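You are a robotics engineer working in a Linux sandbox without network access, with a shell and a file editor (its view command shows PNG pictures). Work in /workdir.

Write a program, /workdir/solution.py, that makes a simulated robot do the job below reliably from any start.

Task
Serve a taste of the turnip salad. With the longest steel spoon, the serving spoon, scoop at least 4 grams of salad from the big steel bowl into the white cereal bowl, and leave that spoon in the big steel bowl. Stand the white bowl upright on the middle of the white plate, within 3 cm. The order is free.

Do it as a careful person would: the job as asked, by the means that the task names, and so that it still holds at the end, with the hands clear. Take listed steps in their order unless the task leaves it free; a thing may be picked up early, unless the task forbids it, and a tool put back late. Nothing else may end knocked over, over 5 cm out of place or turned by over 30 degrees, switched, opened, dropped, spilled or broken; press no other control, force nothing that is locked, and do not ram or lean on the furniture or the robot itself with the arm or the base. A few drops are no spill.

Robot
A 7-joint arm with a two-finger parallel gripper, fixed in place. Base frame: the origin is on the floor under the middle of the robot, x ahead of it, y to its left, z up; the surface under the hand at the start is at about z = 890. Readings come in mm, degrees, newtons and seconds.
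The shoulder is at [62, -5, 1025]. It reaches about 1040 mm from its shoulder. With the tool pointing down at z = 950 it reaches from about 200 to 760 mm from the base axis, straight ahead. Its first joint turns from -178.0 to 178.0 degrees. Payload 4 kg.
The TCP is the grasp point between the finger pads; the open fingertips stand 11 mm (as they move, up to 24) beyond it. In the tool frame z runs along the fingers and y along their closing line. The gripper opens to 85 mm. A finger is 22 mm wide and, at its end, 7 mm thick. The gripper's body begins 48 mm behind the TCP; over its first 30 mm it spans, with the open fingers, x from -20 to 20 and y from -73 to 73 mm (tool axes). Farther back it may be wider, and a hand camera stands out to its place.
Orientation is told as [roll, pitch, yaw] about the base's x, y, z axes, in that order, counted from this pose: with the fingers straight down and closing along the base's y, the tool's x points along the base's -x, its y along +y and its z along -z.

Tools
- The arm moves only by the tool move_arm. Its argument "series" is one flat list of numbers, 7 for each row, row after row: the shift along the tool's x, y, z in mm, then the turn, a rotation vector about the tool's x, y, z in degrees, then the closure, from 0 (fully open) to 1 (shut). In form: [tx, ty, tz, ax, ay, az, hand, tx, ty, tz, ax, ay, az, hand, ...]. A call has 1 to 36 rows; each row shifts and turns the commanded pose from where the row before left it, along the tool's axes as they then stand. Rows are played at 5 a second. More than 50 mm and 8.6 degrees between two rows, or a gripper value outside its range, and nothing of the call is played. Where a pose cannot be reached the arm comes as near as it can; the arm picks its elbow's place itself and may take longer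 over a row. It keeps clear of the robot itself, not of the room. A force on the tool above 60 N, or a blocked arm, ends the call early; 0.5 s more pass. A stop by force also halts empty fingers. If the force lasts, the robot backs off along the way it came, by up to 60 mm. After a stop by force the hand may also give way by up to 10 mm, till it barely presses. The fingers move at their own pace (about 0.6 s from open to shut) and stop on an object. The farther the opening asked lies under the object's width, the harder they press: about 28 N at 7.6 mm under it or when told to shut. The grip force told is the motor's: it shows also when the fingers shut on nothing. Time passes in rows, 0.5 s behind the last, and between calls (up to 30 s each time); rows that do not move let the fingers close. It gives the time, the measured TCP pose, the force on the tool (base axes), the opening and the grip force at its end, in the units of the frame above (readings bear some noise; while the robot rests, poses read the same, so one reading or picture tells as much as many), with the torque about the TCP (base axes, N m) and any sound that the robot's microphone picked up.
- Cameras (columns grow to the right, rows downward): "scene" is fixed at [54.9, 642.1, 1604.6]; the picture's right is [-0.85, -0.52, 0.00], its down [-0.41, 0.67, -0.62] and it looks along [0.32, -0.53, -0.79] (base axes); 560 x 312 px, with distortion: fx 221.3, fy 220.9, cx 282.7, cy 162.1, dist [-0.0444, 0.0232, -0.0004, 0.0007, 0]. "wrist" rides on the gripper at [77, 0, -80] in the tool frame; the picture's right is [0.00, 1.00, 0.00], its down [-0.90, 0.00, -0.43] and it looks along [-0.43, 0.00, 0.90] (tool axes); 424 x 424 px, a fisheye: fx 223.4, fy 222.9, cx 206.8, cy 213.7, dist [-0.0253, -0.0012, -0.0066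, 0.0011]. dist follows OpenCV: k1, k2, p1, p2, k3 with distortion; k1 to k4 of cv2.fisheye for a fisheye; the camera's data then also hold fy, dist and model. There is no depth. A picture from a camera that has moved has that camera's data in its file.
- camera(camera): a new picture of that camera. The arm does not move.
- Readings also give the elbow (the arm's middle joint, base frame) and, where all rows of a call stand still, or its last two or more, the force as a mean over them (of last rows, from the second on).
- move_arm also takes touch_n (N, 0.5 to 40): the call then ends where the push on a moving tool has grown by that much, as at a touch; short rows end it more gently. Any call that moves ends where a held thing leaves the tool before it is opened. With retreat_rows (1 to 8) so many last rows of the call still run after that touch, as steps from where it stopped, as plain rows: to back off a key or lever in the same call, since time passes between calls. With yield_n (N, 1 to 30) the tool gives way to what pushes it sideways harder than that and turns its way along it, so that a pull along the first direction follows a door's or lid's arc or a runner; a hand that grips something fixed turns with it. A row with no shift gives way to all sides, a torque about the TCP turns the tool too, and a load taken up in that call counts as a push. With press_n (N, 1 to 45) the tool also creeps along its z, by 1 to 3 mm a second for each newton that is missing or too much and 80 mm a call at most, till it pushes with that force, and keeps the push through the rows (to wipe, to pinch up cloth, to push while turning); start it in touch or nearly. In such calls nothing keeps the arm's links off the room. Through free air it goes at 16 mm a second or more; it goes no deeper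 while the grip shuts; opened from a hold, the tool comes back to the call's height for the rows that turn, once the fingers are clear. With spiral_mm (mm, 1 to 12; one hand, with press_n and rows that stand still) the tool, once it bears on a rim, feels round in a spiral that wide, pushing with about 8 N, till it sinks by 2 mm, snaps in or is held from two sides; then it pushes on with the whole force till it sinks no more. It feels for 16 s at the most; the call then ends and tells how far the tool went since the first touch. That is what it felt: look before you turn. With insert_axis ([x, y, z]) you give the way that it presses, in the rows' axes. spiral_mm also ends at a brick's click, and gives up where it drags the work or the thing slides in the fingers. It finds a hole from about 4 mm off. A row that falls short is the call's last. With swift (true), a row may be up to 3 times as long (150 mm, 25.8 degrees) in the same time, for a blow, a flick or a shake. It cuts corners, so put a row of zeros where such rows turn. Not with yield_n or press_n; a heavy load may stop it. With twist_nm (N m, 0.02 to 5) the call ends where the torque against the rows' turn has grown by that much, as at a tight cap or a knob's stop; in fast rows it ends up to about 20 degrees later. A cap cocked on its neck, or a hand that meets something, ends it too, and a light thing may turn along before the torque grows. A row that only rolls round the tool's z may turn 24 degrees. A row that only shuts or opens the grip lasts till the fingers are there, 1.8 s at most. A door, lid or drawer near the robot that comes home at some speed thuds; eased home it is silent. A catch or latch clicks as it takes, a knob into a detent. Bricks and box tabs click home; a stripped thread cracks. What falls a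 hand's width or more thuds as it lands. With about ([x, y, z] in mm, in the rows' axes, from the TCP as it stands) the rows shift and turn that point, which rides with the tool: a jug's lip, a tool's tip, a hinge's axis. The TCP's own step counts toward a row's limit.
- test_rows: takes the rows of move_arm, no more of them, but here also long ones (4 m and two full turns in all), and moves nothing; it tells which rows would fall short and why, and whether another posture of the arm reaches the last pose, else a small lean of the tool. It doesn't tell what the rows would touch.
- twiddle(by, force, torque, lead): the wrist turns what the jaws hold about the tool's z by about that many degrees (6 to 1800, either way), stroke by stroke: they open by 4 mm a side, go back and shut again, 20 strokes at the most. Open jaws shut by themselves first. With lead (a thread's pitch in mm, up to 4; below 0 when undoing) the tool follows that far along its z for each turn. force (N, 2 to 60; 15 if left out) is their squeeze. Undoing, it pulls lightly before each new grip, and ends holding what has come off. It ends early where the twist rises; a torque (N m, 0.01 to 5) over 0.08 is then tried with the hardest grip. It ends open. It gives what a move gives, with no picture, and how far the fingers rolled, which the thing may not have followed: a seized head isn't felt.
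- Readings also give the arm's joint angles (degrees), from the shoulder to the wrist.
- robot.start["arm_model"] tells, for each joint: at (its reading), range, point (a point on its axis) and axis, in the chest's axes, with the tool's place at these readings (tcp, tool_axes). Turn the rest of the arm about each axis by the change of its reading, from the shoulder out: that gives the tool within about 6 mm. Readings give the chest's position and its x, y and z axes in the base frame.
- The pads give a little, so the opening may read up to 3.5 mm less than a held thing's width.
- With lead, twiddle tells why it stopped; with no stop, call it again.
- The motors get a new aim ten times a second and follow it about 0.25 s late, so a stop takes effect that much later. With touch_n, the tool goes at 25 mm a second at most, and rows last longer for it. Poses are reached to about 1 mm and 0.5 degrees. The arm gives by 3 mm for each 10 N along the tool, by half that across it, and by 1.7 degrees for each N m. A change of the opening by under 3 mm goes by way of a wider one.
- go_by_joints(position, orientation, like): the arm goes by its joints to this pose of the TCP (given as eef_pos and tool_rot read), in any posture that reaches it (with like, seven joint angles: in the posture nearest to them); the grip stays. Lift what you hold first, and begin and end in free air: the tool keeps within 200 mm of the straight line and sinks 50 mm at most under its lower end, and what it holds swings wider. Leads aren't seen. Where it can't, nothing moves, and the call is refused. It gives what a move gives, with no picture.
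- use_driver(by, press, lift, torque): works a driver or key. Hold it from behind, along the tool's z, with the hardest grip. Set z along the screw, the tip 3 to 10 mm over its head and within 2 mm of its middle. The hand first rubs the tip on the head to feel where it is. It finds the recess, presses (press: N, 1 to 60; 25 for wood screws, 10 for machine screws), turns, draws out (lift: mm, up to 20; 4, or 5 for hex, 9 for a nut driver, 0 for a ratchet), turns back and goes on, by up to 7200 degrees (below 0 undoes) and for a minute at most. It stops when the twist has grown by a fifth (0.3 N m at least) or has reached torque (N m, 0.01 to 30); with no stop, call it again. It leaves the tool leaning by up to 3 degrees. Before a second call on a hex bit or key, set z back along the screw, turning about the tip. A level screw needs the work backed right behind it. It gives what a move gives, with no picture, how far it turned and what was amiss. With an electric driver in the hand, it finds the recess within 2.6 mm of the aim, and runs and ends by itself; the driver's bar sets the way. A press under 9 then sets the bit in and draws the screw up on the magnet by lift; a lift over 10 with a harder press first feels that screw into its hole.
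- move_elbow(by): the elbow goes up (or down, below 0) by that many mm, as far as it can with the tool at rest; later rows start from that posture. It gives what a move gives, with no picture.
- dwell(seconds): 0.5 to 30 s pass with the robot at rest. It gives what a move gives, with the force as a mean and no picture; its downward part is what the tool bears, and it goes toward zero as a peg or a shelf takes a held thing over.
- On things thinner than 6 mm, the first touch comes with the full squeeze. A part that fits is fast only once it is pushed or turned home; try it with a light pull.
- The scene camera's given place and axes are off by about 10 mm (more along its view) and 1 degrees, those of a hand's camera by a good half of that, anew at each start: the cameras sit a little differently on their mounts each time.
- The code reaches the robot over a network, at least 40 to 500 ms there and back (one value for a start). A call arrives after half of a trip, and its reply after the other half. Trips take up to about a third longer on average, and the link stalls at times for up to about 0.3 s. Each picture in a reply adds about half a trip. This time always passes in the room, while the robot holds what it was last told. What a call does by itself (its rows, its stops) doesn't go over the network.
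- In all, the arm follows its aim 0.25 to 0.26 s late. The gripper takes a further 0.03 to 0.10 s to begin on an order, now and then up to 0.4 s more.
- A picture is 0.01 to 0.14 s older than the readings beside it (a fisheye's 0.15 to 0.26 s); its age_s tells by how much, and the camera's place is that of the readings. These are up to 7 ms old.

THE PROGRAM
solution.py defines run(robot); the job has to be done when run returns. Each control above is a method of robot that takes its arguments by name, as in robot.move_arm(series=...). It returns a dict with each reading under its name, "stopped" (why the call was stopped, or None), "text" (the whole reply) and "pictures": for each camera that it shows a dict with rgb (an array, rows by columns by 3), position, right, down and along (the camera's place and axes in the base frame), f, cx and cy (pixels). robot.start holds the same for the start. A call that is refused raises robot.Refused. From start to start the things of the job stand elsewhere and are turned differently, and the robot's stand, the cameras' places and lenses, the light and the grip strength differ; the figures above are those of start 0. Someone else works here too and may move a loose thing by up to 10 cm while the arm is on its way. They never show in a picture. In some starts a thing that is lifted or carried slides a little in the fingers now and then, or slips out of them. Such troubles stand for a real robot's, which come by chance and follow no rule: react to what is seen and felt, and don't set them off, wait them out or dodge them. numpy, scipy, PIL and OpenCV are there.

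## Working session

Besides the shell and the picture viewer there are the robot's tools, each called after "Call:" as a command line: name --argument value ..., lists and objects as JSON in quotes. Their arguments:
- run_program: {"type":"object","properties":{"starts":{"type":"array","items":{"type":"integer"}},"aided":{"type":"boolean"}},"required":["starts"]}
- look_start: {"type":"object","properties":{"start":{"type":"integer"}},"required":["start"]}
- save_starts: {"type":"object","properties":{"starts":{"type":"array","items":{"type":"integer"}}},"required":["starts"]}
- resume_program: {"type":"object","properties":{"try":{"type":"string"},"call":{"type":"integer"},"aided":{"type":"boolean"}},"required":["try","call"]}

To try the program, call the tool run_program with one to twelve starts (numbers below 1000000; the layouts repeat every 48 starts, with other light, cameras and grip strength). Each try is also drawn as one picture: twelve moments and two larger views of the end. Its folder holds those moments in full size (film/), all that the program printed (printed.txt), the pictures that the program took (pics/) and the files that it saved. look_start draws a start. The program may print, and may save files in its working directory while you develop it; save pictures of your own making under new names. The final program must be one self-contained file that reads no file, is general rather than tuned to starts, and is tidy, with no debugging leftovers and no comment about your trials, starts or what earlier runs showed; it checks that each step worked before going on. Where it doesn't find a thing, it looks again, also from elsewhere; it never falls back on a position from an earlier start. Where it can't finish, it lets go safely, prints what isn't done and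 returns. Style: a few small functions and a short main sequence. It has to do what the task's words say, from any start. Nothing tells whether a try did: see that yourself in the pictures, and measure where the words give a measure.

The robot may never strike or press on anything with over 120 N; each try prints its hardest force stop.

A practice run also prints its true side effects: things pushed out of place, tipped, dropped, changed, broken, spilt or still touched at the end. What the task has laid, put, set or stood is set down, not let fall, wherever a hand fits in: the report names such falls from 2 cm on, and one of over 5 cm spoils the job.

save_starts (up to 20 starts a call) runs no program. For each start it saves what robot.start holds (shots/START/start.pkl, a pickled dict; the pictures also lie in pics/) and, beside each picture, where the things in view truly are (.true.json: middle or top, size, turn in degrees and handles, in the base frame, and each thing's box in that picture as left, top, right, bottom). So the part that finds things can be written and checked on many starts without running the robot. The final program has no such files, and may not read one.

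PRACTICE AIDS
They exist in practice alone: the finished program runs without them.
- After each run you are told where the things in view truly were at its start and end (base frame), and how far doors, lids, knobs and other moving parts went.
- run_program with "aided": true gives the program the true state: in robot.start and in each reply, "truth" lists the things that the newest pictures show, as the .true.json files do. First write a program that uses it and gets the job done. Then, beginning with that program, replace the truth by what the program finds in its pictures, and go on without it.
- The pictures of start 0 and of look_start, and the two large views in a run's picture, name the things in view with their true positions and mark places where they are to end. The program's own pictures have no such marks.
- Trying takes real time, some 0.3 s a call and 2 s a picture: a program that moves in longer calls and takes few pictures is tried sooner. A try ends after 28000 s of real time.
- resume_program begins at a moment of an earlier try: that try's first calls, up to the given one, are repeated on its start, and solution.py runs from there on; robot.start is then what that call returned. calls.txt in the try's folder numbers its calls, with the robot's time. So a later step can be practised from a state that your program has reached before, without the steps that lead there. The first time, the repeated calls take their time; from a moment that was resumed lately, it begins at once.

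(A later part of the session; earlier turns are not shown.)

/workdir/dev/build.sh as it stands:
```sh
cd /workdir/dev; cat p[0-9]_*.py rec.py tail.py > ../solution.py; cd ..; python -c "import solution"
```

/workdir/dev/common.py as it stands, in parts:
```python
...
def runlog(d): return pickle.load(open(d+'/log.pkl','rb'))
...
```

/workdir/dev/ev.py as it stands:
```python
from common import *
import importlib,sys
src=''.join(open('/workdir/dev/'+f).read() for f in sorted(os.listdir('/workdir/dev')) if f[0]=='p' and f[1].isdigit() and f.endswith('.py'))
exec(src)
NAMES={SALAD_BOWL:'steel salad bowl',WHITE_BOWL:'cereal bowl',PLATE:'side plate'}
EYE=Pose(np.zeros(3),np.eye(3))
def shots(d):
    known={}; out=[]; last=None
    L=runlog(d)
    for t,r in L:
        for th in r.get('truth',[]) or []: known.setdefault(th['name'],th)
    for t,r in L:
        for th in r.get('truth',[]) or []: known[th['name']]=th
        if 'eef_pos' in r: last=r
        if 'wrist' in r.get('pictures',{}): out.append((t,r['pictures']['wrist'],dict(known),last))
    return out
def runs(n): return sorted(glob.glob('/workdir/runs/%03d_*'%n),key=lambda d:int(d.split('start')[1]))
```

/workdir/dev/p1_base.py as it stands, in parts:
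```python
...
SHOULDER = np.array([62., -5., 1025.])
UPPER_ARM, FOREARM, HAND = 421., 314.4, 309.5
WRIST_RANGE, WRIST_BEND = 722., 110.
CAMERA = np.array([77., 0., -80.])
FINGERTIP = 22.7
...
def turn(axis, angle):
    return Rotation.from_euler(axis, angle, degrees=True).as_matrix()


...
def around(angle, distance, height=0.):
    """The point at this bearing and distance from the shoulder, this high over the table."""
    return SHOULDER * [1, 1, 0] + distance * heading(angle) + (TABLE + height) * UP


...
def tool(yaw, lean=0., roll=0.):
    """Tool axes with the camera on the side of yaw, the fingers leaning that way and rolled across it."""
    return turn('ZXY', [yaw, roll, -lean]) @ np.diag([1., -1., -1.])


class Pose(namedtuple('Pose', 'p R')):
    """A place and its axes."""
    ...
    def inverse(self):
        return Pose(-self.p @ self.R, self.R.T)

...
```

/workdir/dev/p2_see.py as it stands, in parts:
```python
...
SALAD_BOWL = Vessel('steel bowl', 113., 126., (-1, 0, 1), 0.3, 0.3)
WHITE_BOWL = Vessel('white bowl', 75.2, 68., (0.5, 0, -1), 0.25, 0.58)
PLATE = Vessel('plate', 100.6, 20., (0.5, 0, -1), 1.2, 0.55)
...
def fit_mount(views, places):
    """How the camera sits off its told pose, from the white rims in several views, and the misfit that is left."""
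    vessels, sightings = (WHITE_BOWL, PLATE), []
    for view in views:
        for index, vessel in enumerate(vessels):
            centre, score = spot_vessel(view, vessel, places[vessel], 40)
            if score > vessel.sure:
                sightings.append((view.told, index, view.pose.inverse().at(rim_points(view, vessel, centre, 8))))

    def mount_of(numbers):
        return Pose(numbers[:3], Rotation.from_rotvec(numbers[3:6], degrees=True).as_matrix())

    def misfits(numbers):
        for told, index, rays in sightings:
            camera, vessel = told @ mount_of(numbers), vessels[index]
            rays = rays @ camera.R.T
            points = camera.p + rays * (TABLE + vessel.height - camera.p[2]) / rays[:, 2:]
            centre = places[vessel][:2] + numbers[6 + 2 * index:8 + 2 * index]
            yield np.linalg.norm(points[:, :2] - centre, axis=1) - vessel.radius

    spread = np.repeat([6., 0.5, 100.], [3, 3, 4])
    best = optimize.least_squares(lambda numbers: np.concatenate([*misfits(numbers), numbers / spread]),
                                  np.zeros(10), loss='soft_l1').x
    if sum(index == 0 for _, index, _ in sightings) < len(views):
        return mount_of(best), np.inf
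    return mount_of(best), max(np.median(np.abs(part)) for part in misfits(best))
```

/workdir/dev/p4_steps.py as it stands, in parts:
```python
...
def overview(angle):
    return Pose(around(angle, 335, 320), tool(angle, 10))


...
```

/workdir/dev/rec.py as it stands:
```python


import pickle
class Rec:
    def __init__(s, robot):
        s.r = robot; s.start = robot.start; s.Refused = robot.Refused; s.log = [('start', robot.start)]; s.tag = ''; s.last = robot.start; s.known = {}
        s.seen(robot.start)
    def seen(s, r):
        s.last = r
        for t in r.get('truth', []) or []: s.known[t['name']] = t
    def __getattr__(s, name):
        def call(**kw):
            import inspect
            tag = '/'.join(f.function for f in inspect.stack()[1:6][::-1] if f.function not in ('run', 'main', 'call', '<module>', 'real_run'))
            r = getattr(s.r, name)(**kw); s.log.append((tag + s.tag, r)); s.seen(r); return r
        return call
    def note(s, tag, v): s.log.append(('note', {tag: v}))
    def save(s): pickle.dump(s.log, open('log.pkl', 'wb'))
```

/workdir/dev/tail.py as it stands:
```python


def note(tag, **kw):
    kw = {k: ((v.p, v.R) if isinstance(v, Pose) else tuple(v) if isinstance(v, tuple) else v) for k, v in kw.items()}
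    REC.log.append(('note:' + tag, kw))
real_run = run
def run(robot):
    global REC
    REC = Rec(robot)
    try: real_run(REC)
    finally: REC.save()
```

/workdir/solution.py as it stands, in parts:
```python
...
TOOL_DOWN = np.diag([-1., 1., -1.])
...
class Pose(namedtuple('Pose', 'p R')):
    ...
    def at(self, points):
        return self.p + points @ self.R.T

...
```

View /workdir/dev/out/a.png

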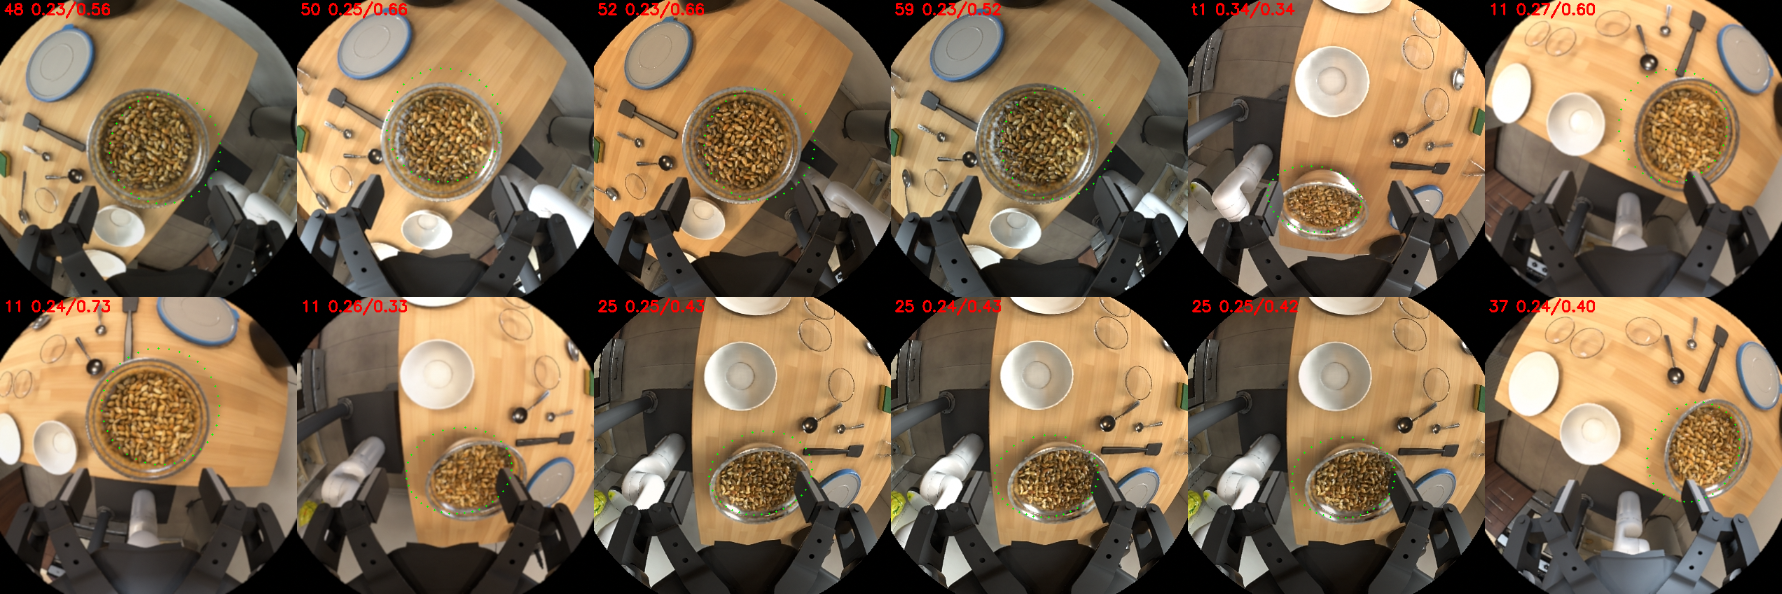

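```bash
cd /workdir/dev; python - <<'E'
s=open('p2_see.py').read()
s=s.replace("0.25, 0.58)","0.25, 0.6)").replace("            if score > vessel.sure:\n                sightings","            if score > 0.45:\n                sightings")
open('p2_see.py','w').write(s)
s=open('p4_steps.py').read()
s=s.replace("    return Pose(around(angle, 335, 320), tool(angle, 10))","    angle = min(angle, MOST_LEFT)\n    return Pose(around(angle, 335, 320), tool(angle, 10))")
open('p4_steps.py','w').write(s)
s=open('p1_base.py').read()
s=s.replace("UPPER_ARM, FOREARM, HAND = 421., 314.4, 309.5\nWRIST_RANGE, WRIST_BEND = 722., 110.\n","HAND = 309.5\nWRIST_RANGE = 722.\nMOST_LEFT = 78.\n")
open('p1_base.py','w').write(s)
E
sh build.sh
```

```text
(no output)
```

Call:
run_program --starts '[1,2,25,37,11,57]' --aided true

```text
start 1: the program ran to its end; ended at 371 s after 171 calls; force stops 0; side effects: none; picture: runs/013_start1/film.png
truly, at the start (base frame, mm): serving spoon middle [653.0, 568.0, 901.0], turned -102.0 degrees; steel salad bowl middle [318.0, 10.0, 953.0], turned -154.0 degrees; cereal bowl middle [272.0, 330.0, 924.0], turned -161.0 degrees; side plate middle [263.0, 618.0, 900.0], turned 18.0 degrees; measuring tablespoon middle [532.0, 263.0, 900.0], turned 38.0 degrees; small glass prep bowl middle [549.0, 361.0, 913.0], turned 170.0 degrees; black spatula middle [628.0, 158.0, 896.0], turned 6.0 degrees; measuring teaspoon middle [659.0, 248.0, 897.0], turned 15.0 degrees; small glass prep bowl middle [453.0, 470.0, 913.0], turned 90.0 degrees
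truly, at the end (base frame, mm): serving spoon middle [313.0, 68.0, 988.0], turned -86.0 degrees; steel salad bowl middle [318.0, 10.0, 953.0], turned -154.0 degrees; cereal bowl middle [265.0, 623.0, 930.0], turned -68.0 degrees; side plate middle [263.0, 618.0, 900.0], turned 18.0 degrees; small glass prep bowl middle [453.0, 470.0, 913.0], turned 90.0 degrees; small glass prep bowl middle [464.0, 573.0, 913.0], turned 130.0 degrees; small glass prep bowl middle [549.0, 361.0, 913.0], turned 170.0 degrees

start 2: the program ran to its end; ended at 307 s after 152 calls; force stops 0; side effects: none; picture: runs/013_start2/film.png
truly, at the start (base frame, mm): serving spoon middle [700.0, 486.0, 901.0], turned 167.0 degrees; steel salad bowl middle [368.0, 28.0, 953.0], turned 90.0 degrees; cereal bowl middle [243.0, 269.0, 924.0], turned 28.0 degrees; side plate middle [257.0, 559.0, 900.0], turned -168.0 degrees; measuring tablespoon middle [532.0, 213.0, 900.0], turned 38.0 degrees; small glass prep bowl middle [549.0, 311.0, 913.0], turned 170.0 degrees; black spatula middle [628.0, 108.0, 896.0], turned 6.0 degrees; small glass prep bowl middle [453.0, 420.0, 913.0], turned 90.0 degrees; measuring teaspoon middle [659.0, 198.0, 897.0], turned 15.0 degrees
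truly, at the end (base frame, mm): serving spoon middle [362.0, 81.0, 992.0], turned -84.0 degrees; steel salad bowl middle [368.0, 28.0, 953.0], turned 90.0 degrees; cereal bowl middle [259.0, 562.0, 930.0], turned 122.0 degrees; side plate middle [257.0, 559.0, 900.0], turned -168.0 degrees; small glass prep bowl middle [453.0, 420.0, 913.0], turned 90.0 degrees; small glass prep bowl middle [464.0, 523.0, 913.0], turned 130.0 degrees; small glass prep bowl middle [549.0, 311.0, 913.0], turned 170.0 degrees

start 25: the program ran to its end; ended at 315 s after 157 calls; force stops 0; side effects: none; picture: runs/013_start25/film.png
truly, at the start (base frame, mm): serving spoon middle [796.0, 512.0, 901.0], turned -171.0 degrees; steel salad bowl middle [368.0, 28.0, 953.0], turned 90.0 degrees; cereal bowl middle [288.0, 276.0, 924.0], turned 97.0 degrees; side plate middle [290.0, 540.0, 900.0], turned 90.0 degrees; small glass prep bowl middle [453.0, 420.0, 913.0], turned 90.0 degrees
truly, at the end (base frame, mm): serving spoon middle [348.0, 105.0, 996.0], turned -85.0 degrees; steel salad bowl middle [368.0, 28.0, 953.0], turned 90.0 degrees; cereal bowl middle [292.0, 543.0, 930.0], turned -170.0 degrees; side plate middle [290.0, 540.0, 900.0], turned 90.0 degrees; small glass prep bowl middle [453.0, 420.0, 913.0], turned 90.0 degrees; small glass prep bowl middle [464.0, 523.0, 913.0], turned 130.0 degrees; small glass prep bowl middle [549.0, 311.0, 913.0], turned 170.0 degrees; measuring tablespoon middle [532.0, 213.0, 900.0], turned 38.0 degrees
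truly, parts that move: processor spindle turns from 0 (shut) to 360 (open) degrees: 0 at the start, 0 to 0 on the way, 0 at the end

start 37: the program ran to its end; ended at 317 s after 155 calls; force stops 0; side effects: none; picture: runs/013_start37/film.png
truly, at the start (base frame, mm): serving spoon middle [781.0, 501.0, 901.0], turned -106.0 degrees; steel salad bowl middle [418.0, -22.0, 953.0], turned 90.0 degrees; cereal bowl middle [302.0, 244.0, 924.0], turned 175.0 degrees; side plate middle [340.0, 490.0, 900.0], turned 90.0 degrees; measuring tablespoon middle [582.0, 163.0, 900.0], turned 38.0 degrees; small glass prep bowl middle [503.0, 370.0, 913.0], turned 90.0 degrees; small glass prep bowl middle [599.0, 261.0, 913.0], turned 170.0 degrees; small glass prep bowl middle [514.0, 473.0, 913.0], turned 130.0 degrees; measuring teaspoon middle [709.0, 148.0, 897.0], turned 15.0 degrees; black spatula middle [678.0, 57.0, 896.0], turned 6.0 degrees
truly, at the end (base frame, mm): serving spoon middle [420.0, 35.0, 991.0], turned -92.0 degrees; steel salad bowl middle [418.0, -22.0, 953.0], turned 90.0 degrees; cereal bowl middle [342.0, 493.0, 930.0], turned -105.0 degrees; side plate middle [340.0, 490.0, 900.0], turned 90.0 degrees; small glass prep bowl middle [503.0, 370.0, 913.0], turned 90.0 degrees; small glass prep bowl middle [514.0, 473.0, 913.0], turned 130.0 degrees; small glass prep bowl middle [599.0, 261.0, 913.0], turned 170.0 degrees; measuring tablespoon middle [582.0, 163.0, 900.0], turned 38.0 degrees

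start 11: the program ran to its end; ended at 419 s after 225 calls; force stops 0; side effects: none; picture: runs/013_start11/film.png
truly, at the start (base frame, mm): serving spoon middle [723.0, 519.0, 901.0], turned -79.0 degrees; steel salad bowl middle [418.0, 28.0, 953.0], turned 90.0 degrees; cereal bowl middle [320.0, 270.0, 924.0], turned 53.0 degrees; side plate middle [309.0, 553.0, 900.0], turned 2.0 degrees
truly, at the end (base frame, mm): serving spoon middle [413.0, 108.0, 995.0], turned -84.0 degrees; steel salad bowl middle [418.0, 28.0, 953.0], turned 90.0 degrees; cereal bowl middle [319.0, 553.0, 930.0], turned 143.0 degrees; side plate middle [307.0, 552.0, 900.0], turned 5.0 degrees; small glass prep bowl middle [503.0, 420.0, 913.0], turned 90.0 degrees; small glass prep bowl middle [514.0, 523.0, 913.0], turned 130.0 degrees; small glass prep bowl middle [599.0, 311.0, 913.0], turned 170.0 degrees

start 57: the program ran to its end; ended at 301 s after 153 calls; force stops 0; side effects: none; picture: runs/013_start57/film.png
truly, at the start (base frame, mm): serving spoon middle [685.0, 458.0, 901.0], turned 100.0 degrees; steel salad bowl middle [368.0, 28.0, 953.0], turned 90.0 degrees; cereal bowl middle [264.0, 274.0, 924.0], turned 26.0 degrees; side plate middle [290.0, 540.0, 900.0], turned 90.0 degrees; measuring tablespoon middle [532.0, 213.0, 900.0], turned 38.0 degrees; black spatula middle [628.0, 108.0, 896.0], turned 6.0 degrees
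truly, at the end (base frame, mm): serving spoon middle [360.0, 88.0, 990.0], turned -84.0 degrees; steel salad bowl middle [368.0, 28.0, 953.0], turned 90.0 degrees; cereal bowl middle [293.0, 544.0, 930.0], turned 116.0 degrees; side plate middle [290.0, 540.0, 900.0], turned 90.0 degrees; small glass prep bowl middle [453.0, 420.0, 913.0], turned 90.0 degrees; small glass prep bowl middle [464.0, 523.0, 913.0], turned 130.0 degrees; small glass prep bowl middle [549.0, 311.0, 913.0], turned 170.0 degrees; measuring tablespoon middle [532.0, 213.0, 900.0], turned 38.0 degrees
```

```bash
cd /workdir/dev; cat > sh.sh <<'E'
s=$1; shift; echo == $s; python lg.py $s "$@" | grep -v -E 'STOP.*force on the tool changed|survey|calib' | sed 's/ 890|/|/; s/ 0 0)/)/g; s/ -0)/)/g; s/vessel=//; s/spoon=//;s/, 901\]/]/; s/, 890\]/]/; s/place=//; s/score=//; s/ was=([^)]*)//; s/op 8[45].[0-9]//; s/, /,/g; s/  */ /g' | cut -c1-125
E
for s in 1 11; do sh sh.sh $s; done
```

```text
== 1
25s p5 locate white bowl [272,331] 0.86 true [272,330]
52s p9 locate steel bowl [318,10] 0.86 true [318,10]
62s p11 spoon (652 567|-101) true [653,568] y-102 t0
67s p12 roll (652 567|-101) roll=0.00 true [653,568] y-102 t0
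67s p12 grip grip=(-10.0,180,35,-0.0) 
75s p13 still (661 564|-104) off=9.28 0.06 op 26.4 true [683,498] y-96 t17
88s p15 spoon (683 496|-98) true [683,498] y-96 t17
93s p16 roll (683 496|-98) roll=10.57 true [683,498] y-96 t17
93s p16 grip grip=(-10.0,180,30,np.float64(-10.57472281325845)) 
102s p17 still (684 499|-98) off=3.42 0.75 op 26.4 true [683,498] y-96 t17
108s p18 still (683 496|-98) off=0.24 0.75 op 26.4 true [683,498] y-96 t17
110s p18 gripped op 11.2 
115s p18 up op 11.2 
129s p19 regauge (323 -112 1141|-87 -10 1) 0.87 op 11.2 true [324,-117,1152] y-86 t8
129s p19 stands steel bowl [319,9] 0.85 op 11.2 true [318,10]
141s p19 laid (312 71 986|-87 22 0) tip=65.14 op 11.2 true [314,60,992] y-85 t25
158s p20 resting (314 67 985|-86 25 0) 0.66 true [314,60,992] y-85 t25
167s p20 regripped op 11.6 
177s p20 scooped op 11.4 
 182s STOP serve/pour/look/travel/go None row 25 (row 25: the arm would meet the robot's body; short by 10.0 mm and 2.0 degre
183s p21 regauge (230 346 1049|-39 26) 0.55 op 11.4 true [230,346,1058] y-39 t18
183s p21 stands white bowl [273,331] 0.23 op 11.4 true [272,330]
 185s STOP serve/pour/look/travel/go None row 1 (row 1: the arm would meet the robot's body; short by 8.0 mm and 3.0 degrees)
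186s p22 regauge (227 350 1052|-39 18) 0.54 op 11.4 true [230,346,1058] y-39 t18
186s p22 stands white bowl [273,331] 0.23 op 11.4 true [272,330]
 187s STOP serve/pour/go None row 1 (row 1: the arm would meet the robot's body; short by 11.0 mm and 3.0 degrees) [221,353,1
187s p22 poured op 11.4 
 192s STOP serve/pour/go None row 19 (row 19: the arm would meet the robot's body; short by 5.0 mm and 3.0 degrees) [188,381,
199s p23 regauge (308 134 1147|-87 54 0) 0.35 op 11.4 true [309,130,1155] y-85 t46
199s p23 stands steel bowl [316,14] 0.74 op 11.4 true [318,10]
210s p23 laid (312 69 996|-87 22) tip=75.75 op 11.4 true [313,71,1003] y-86 t19
222s p24 locate white bowl [276,329] 0.85 true [275,329]
222s p24 area area=1563 
228s p25 resting (313 84 988|-86 27 0) 0.55 true [314,72,991] y-87 t29
237s p25 regripped op 12.3 
247s p25 scooped op 11.8 
254s p26 regauge (201 376 1049|-32 18 0) 0.58 op 11.9 true [205,372,1054] y-32 t17
254s p26 stands white bowl [275,330] 0.39 op 11.9 true [275,329]
258s p27 regauge (197 377 985|-32) 0.57 op 11.3 true [200,373,990] y-32 t3
258s p27 stands white bowl [274,330] 0.35 op 11.3 true [275,329]
264s p27 poured op 11.3 
277s p28 regauge (312 125 1144|-86 48 0) 0.47 op 11.3 true [310,122,1149] y-85 t45
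277s p28 stands steel bowl [319,11] 0.73 op 11.3 true [318,10]
287s p28 laid (314 68 993|-86 22 0) tip=72.30 op 11.3 true [312,67,998] y-86 t22
297s p29 locate white bowl [276,330] 0.86 true [275,329]
297s p29 area area=2436 
303s p30 resting (315 71 985|-83 25 0) 0.46 true [313,68,989] y-85 t30
312s p31 locate plate [263,619] 0.88 true [263,618]
319s p32 locate white bowl [275,329] 0.87 true [275,329]
326s p33 stands white bowl [275,328] 0.33 op 42.6 true [275,329]
331s p34 stands white bowl [276,326] 0.21 op 42.6 true [275,329]
340s p34 bowl up load=3.07 op 10.1 
352s p35 bowl over load=2.80 op 10.1 
353s p36 stands plate [264,618] 0.26 op 10.1 true [263,618]
360s p36 bowl down load=1.62 op 10.0 
== 11
29s p6 locate white bowl [329,269] 0.83 true [320,270]
56s p10 locate steel bowl [419,30] 0.78 true [418,28]
65s p12 spoon (722 518|-79) true [723,519] y-79 t0
69s p13 plan grip=(25.0,180,50,-15) (692 518|-109) 
78s p14 still (723 516|-79) off=1.86 0.79 op 26.4 true [723,519] y-79 t0
84s p15 still (723 516|-79) off=2.11 0.74 op 26.4 true [723,519] y-79 t0
86s p15 gripped op 8.7 
92s p15 slid op 8.7 
104s p17 spoon (693 520|-109) true [695,519] y-110 t14
109s p18 roll (693 520|-109) roll=-15.95 true [695,519] y-110 t14
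109s p18 grip grip=(-10.0,180,45,np.float64(15.946521762284968)) 
116s p19 still (696 521|-108) off=2.92 0.82 op 26.0 true [695,519] y-110 t14
123s p20 still (695 520|-109) off=1.89 0.83 op 26.0 true [695,519] y-110 t14
125s p20 gripped op 10.7 
127s p20 up op 3.2 
143s p22 spoon (695 518|-89) true [697,520] y-89 t14
149s p23 roll (695 518|-89) roll=-15.95 true [697,520] y-89 t14
154s p24 plan grip=(25.0,180,50,0) (665 518|-99) 
163s p25 still (697 520|-87) off=3.14 0.75 op 25.5 true [697,520] y-89 t14
169s p26 still (698 521|-87) off=3.76 0.70 op 25.5 true [697,520] y-89 t14
171s p26 gripped op 9.7 
175s p26 slid op 9.7 
188s p28 spoon (663 519|-99) true [664,519] y-99 t3
193s p29 roll (663 519|-99) roll=0.00 true [664,519] y-99 t3
193s p29 grip grip=(-10.0,180,30,-0.0) 
201s p30 still (655 526|-96) off=10.50 0.02 op 26.1 true [701,451] y-93 t17
213s p32 spoon (700 450|-94) true [701,451] y-93 t17
219s p33 roll (700 450|-94) roll=15.78 true [701,451] y-93 t17
219s p33 grip grip=(-10.0,180,30,np.float64(-15.779288379068673)) 
226s p34 still (697 452|-96) off=3.55 0.81 op 25.6 true [701,451] y-93 t17
232s p35 still (698 454|-96) off=4.48 0.87 op 25.6 true [701,451] y-93 t17
234s p35 gripped op 11.1 
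239s p35 up op 11.1 
252s p36 regauge (429 -98 1143|-85 -9 0) 0.67 op 11.1 true [428,-95,1153] y-85 t10
252s p36 stands steel bowl [417,24] 0.73 op 11.1 true [418,28]
264s p36 laid (412 89 985|-84 22 0) tip=65.87 op 10.9 true [412,88,995] y-85 t25
280s p37 resting (411 93 986|-85 25 0) 0.55 true [412,88,993] y-85 t26
289s p37 regripped op 11.0 
299s p37 scooped op 11.0 
305s p38 regauge (261 336 1052|-44 19 0) 0.53 op 11.0 true [264,332,1056] y-44 t18
305s p38 stands white bowl [320,271] 0.39 op 11.0 true [320,270]
309s p39 regauge (272 327 984|-44 3 0) 0.58 op 11.0 true [268,329,992] y-44 t5
309s p39 stands white bowl [320,271] 0.41 op 11.0 true [320,270]
316s p39 poured op 11.0 
327s p40 regauge (408 147 1139|-84 58 0) 0.31 op 11.0 true [407,150,1153] y-84 t52
327s p40 stands steel bowl [418,31] 0.76 op 11.0 true [418,28]
338s p40 laid (413 89 994|-85 22 0) tip=72.56 op 11.0 true [412,101,1002] y-84 t20
347s p41 locate white bowl [320,271] 0.81 true [320,270]
347s p41 area area=2196 
352s p42 resting (414 111 990|-84 28 0) 0.50 true [413,108,996] y-84 t33
361s p43 locate plate [309,553] 0.87 true [309,553]
368s p44 locate white bowl [320,270] 0.82 true [320,270]
375s p45 stands white bowl [321,269] 0.42 op 42.6 true [320,270]
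380s p46 stands white bowl [322,268] 0.23 op 42.6 true [320,270]
389s p46 bowl up load=3.41 op 12.1 
402s p47 bowl over load=3.60 op 10.3 
402s p48 stands plate [308,552] 0.27 op 10.3 true [307,552]
408s p48 bowl down load=3.25 op 10.3 
```

```bash
cd /workdir/dev; cat > piv.py <<'E'
from ev import *
import sys
def track(d):
    out=''; prev=None
    for t,r in runlog(d):
        if 'eef_pos' not in r or t.startswith('note'): continue
        s=[x for x in r.get('truth',[]) or [] if x['name']=='serving spoon']
        if not s or r['gripper_force']<10 or r['opening']<1 or 'plate' in t: prev=None; continue
        s=s[0]; T=Pose(np.array(r['eef_pos']),turn('xyz',r['tool_rot'])@TOOL_DOWN).inverse()
        c=T.at(np.array(s['centre'])); h=T.at(np.array(s['handles'][0])); a=np.degrees(np.arctan2((c-h)[2],(c-h)[0]))
        if prev is None: out+='\n  G%.0f:'%r['gripper_force']
        if prev is None or abs(a-prev[0])>3 or np.linalg.norm(c-prev[1])>3.5:
            out+=' %.0fs %s a%.0f(%.0f,%.0f)'%(r['time_s'],[w for w in t.split('/') if w not in('serve','go','look','travel','fetch_spoon','grip')][-1][:6],a,c[0],c[2]); prev=(a,c)
    print(d[-11:],out)
for d in runs(int(sys.argv[1])): track(d)
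E
python piv.py 13; for s in 2 25 37 57; do sh sh.sh $s area roll bowl| tr '\n' ';'; echo; done
```

```text
/013_start1 
  G35: 110s pinch_ a-150(-12,17) 123s lay_in a-154(-12,17) 128s lay_in a-157(-11,19)
  G35: 167s take_f a31(9,17) 177s scoop a58(-2,20) 182s pour a53(-1,19) 192s pour a57(-2,20) 198s lay_in a60(-3,20) 210s lay_in a64(-4,20)
  G35: 237s take_f a32(13,20) 247s scoop a63(1,29) 253s pour a54(5,27) 257s pour a59(2,28)
/013_start2 
  G33: 87s pinch_ a-139(-13,10)
  G32: 124s pinch_ a-139(-13,11) 137s lay_in a-159(-15,18) 143s lay_in a-166(-14,21) 146s lay_in a-169(-15,22) 151s lay_in a-161(-14,19)
  G33: 178s take_f a36(5,20) 188s scoop a61(-2,26) 194s pour a57(-1,25)
013_start11 
  G28: 86s pinch_ a-128(7,38)
  G28: 125s pinch_ a-133(-13,15) 127s shift a-127(-8,12)
  G29: 171s pinch_ a-129(9,32)
  G28: 234s pinch_ a-149(-12,19) 251s lay_in a-154(-11,20) 255s lay_in a-160(-11,21)
  G30: 289s take_f a32(6,15) 299s scoop a61(-2,21) 304s pour a55(-1,20) 320s pour a62(-3,22) 326s lay_in a67(-5,22) 338s lay_in a71(-6,22)
013_start25 
  G26: 94s pinch_ a-130(6,31)
  G25: 131s pinch_ a-144(-12,12) 144s lay_in a-162(-14,19) 148s lay_in a-168(-13,20) 156s lay_in a-172(-14,22)
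  G26: 187s take_f a30(11,17) 196s scoop a50(5,23) 206s pour a59(1,25) 212s pour a69(-4,24) 227s lay_in a70(-9,21)
013_start37 
  G45: 93s pinch_ a-129(8,32) 96s slide_ a-130(8,38)
  G45: 131s pinch_ a-150(-10,19) 144s lay_in a-160(-10,22) 153s lay_in a-165(-8,25)
  G44: 188s take_f a32(8,19) 198s scoop a45(4,23) 229s lay_in a52(2,25)
013_start57 
  G45: 72s pinch_ a43(1,23)
  G45: 118s take_f a29(3,11) 134s pour a32(2,12)
  G45: 184s take_f a31(5,17) 194s scoop a39(4,19)
== 2;72s p13 roll (699 487|167) roll=0.00 true [700,486] y167 t0; 90s STOP serve/fetch_spoon/lift_spoon/go stopped in row 8: the held thing left the tool; th [] [689,474,1023];109s p18 roll (707 483|167) roll=0.00 true [708,483] y167 t3;236s p26 area area=2560 ;278s p31 bowl up load=3.36 op 12.1 ;290s p32 bowl over load=3.46 op 12.1 ;297s p33 bowl down load=2.22 op 12.1 ;
== 25;71s p13 roll (795 512|-172) roll=0.00 true [796,512] y-171 t0;115s p19 roll (765 481|-162) roll=0.00 true [766,481] y-161 t0;244s p27 area area=2290 ;285s p32 bowl up load=3.06 op 12.1 ;297s p33 bowl over load=3.46 op 12.1 ;305s p34 bowl down load=1.45 op 12.1 ;
== 37;71s p13 roll (780 500|-105) roll=0.00 true [781,501] y-106 t0;115s p19 roll (752 472|-124) roll=14.98 true [754,474] y-123 t17;248s p27 area area=3868 ;288s p32 bowl up load=3.51 op 12.1 ;299s p33 bowl over load=3.37 op 12.1 ;306s p34 bowl down load=2.23 op 12.1 ;
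== 57;60s p12 roll (684 460|100) roll=0.00 true [685,458] y100 t0;171s p20 area area=82 ;238s p25 area area=2617 ;274s p30 bowl up load=3.51 op 12.3 ;285s p31 bowl over load=3.36 op 12.3 ;291s p32 bowl down load=2.09 op 12.3 ;
```

```bash
cd /workdir/dev; wc -l *.py; cat p1_base.py
```

```text
   34 common.py
   23 e1.py
   57 e2.py
   24 e3.py
   55 e4.py
   22 e5.py
   17 ev.py
   29 lg.py
   84 lib0.py
  174 p1_base.py
  140 p2_see.py
  195 p3_spoon.py
  384 p4_steps.py
   15 piv.py
   18 rec.py
   10 show.py
   16 slip.py
   11 t1.py
   39 t10.py
   12 t11.py
   27 t12.py
   31 t13.py
   16 t14.py
   11 t15.py
   17 t16.py
   13 t17.py
   34 t2.py
   13 t3.py
   19 t4.py
   24 t5.py
   14 t6.py
   22 t7.py
   20 t8.py
   38 t9.py
   11 tail.py
   14 top.py
 1683 total
"""Serve a taste of salad into the white bowl, and stand that bowl on the plate.

Lengths are in mm and angles in degrees, in the robot's base frame. All seeing is done with the wrist camera.
"""
from collections import namedtuple
from functools import cache, partial
from itertools import product

import cv2
import numpy as np
from scipy import ndimage, optimize
from scipy.spatial.transform import Rotation

UP = np.array([0., 0., 1.])
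TABLE = 890.
SHOULDER = np.array([62., -5., 1025.])
HAND = 309.5
WRIST_RANGE = 722.
MOST_LEFT = 78.
CAMERA = np.array([77., 0., -80.])
FINGERTIP = 22.7
TOOL_DOWN = np.diag([-1., 1., -1.])


class Unfinished(Exception):
    """A step could not be done."""


class Slipped(Exception):
    """The spoon has left the fingers, or has rolled over between them."""


# ---------------------------------------------------------------- geometry

def turn(axis, angle):
    return Rotation.from_euler(axis, angle, degrees=True).as_matrix()


def heading(angle):
    angle = np.radians(angle)
    return np.stack([np.cos(angle), np.sin(angle), 0 * angle], -1)


def bearing(point):
    return np.degrees(np.arctan2(point[1] - SHOULDER[1], point[0] - SHOULDER[0]))


def radius(point):
    return np.hypot(point[0] - SHOULDER[0], point[1] - SHOULDER[1])


def around(angle, distance, height=0.):
    """The point at this bearing and distance from the shoulder, this high over the table."""
    return SHOULDER * [1, 1, 0] + distance * heading(angle) + (TABLE + height) * UP


def wrapped(angle):
    return (angle + 180) % 360 - 180


def tool(yaw, lean=0., roll=0.):
    """Tool axes with the camera on the side of yaw, the fingers leaning that way and rolled across it."""
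    return turn('ZXY', [yaw, roll, -lean]) @ np.diag([1., -1., -1.])


class Pose(namedtuple('Pose', 'p R')):
    """A place and its axes."""

    def __matmul__(self, other):
        return Pose(self.at(other.p), self.R @ other.R)

    def at(self, points):
        return self.p + points @ self.R.T

    def inverse(self):
        return Pose(-self.p @ self.R, self.R.T)

    def shifted(self, by):
        return Pose(self.p + by, self.R)

    def polar(self):
        yaw, roll, pitch = Rotation.from_matrix(self.R @ np.diag([1., -1., -1.])).as_euler('ZXY', degrees=True)
        angle = bearing(self.p)
        return np.array([angle, radius(self.p), self.p[2] - TABLE, wrapped(yaw - angle), -pitch, roll])


def wrist_distance(p, fingers):
    return np.linalg.norm(p - HAND * fingers - SHOULDER, axis=-1)


def drawn_in(pose):
    """The pose, moved toward the robot as far as the arm's reach demands."""
    while wrist_distance(pose.p, pose.R[:, 2]) > WRIST_RANGE and radius(pose.p) > 300:
        pose = pose.shifted(-2 * heading(bearing(pose.p)))
    return pose


def vantage(point, distance, yaw, lean):
    """The tool pose whose camera has this point in the middle of the part of its picture that the hand leaves."""
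    axes = tool(bearing(point) + yaw, lean)
    return drawn_in(Pose(point - distance * axes[:, 2] - axes @ CAMERA, axes))


# ---------------------------------------------------------------- the arm

class Arm:
    """Moves the tool by poses, and keeps the commanded pose and the last readings."""

    def __init__(self, robot):
        self.robot, self.reading, self.closure = robot, robot.start, 0.
        self.pose, self.mount = self.measured, Pose(np.zeros(3), np.eye(3))

    @property
    def measured(self):
        axes = turn('xyz', self.reading['tool_rot']) @ TOOL_DOWN
        return Pose(np.array(self.reading['eef_pos'], float), axes)

    @property
    def opening(self):
        return self.reading['opening']

    def go(self, *poses, step=30., swing=7., rest=0, **options):
        """Go straight from pose to pose, by step mm and swing degrees a row. True if nothing stopped the arm."""
        rows = []
        for goal in poses:
            spin = Rotation.from_matrix(self.pose.R.T @ goal.R).as_rotvec(degrees=True)
            way = goal.p - self.pose.p
            count = int(max(np.linalg.norm(way) / step, np.linalg.norm(spin) / swing)) + 1
            for i in range(count):
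                axes = self.pose.R @ Rotation.from_rotvec(spin * i / count, degrees=True).as_matrix()
                rows.append([*(way @ axes / count), *(spin / count), self.closure])
            self.pose = goal
        rows += [[0] * 6 + [self.closure]] * rest
        for first in range(0, len(rows), 36):
            self.reading = self.robot.move_arm(series=np.ravel(rows[first:first + 36]).tolist(), **options)
            if self.reading['stopped'] or any(key.startswith('out of reach') for key in self.reading):
                self.pose = self.measured
                return False
        return True

    def travel(self, goal, **options):
        """Go to a pose in an arc round the shoulder, never turning the camera past the robot's side."""
        start, end = self.pose.polar(), goal.polar()
        change = np.abs(end - start)
        count = int(max(np.linalg.norm(goal.p - self.pose.p) / 22, (change[0] + change[3]) / 5, *change[4:] / 5)) + 2
        path = [drawn_in(Pose(around(angle, distance, height), tool(angle + yaw, lean, roll)))
                for angle, distance, height, yaw, lean, roll in np.linspace(start, end, count)[1:]]
        return self.go(*path, **options)

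    def jump(self, goal):
        """Go by the joints, into the posture with the elbow up and the last joint in the middle of its range."""
        angles = Rotation.from_matrix(goal.R @ TOOL_DOWN).as_euler('xyz', degrees=True)
        self.reading = self.robot.go_by_joints(position=goal.p.tolist(), orientation=angles.tolist(),
                                               like=[bearing(goal.p), 10, 0, 80, 0, 65, 0])
        self.pose = goal

    def shift(self, by, **options):
        return self.go(self.pose.shifted(by), **options)

    def grip(self, opening):
        self.closure = 1 - opening / 85
        self.go(rest=3)

    def load(self):
        """The weight on the tool, in newtons."""
        self.reading = self.robot.dwell(seconds=1.)
        return -self.reading['mean force'][2]

    def look(self, pose=None, **pace):
        """A wrist picture from this pose, or from where the tool is, taken at rest."""
        if pose:
            self.travel(pose, **pace)
        self.go(rest=1)
        return View(self.robot.camera(camera='wrist')['pictures']['wrist'], self.mount, self.opening)
```

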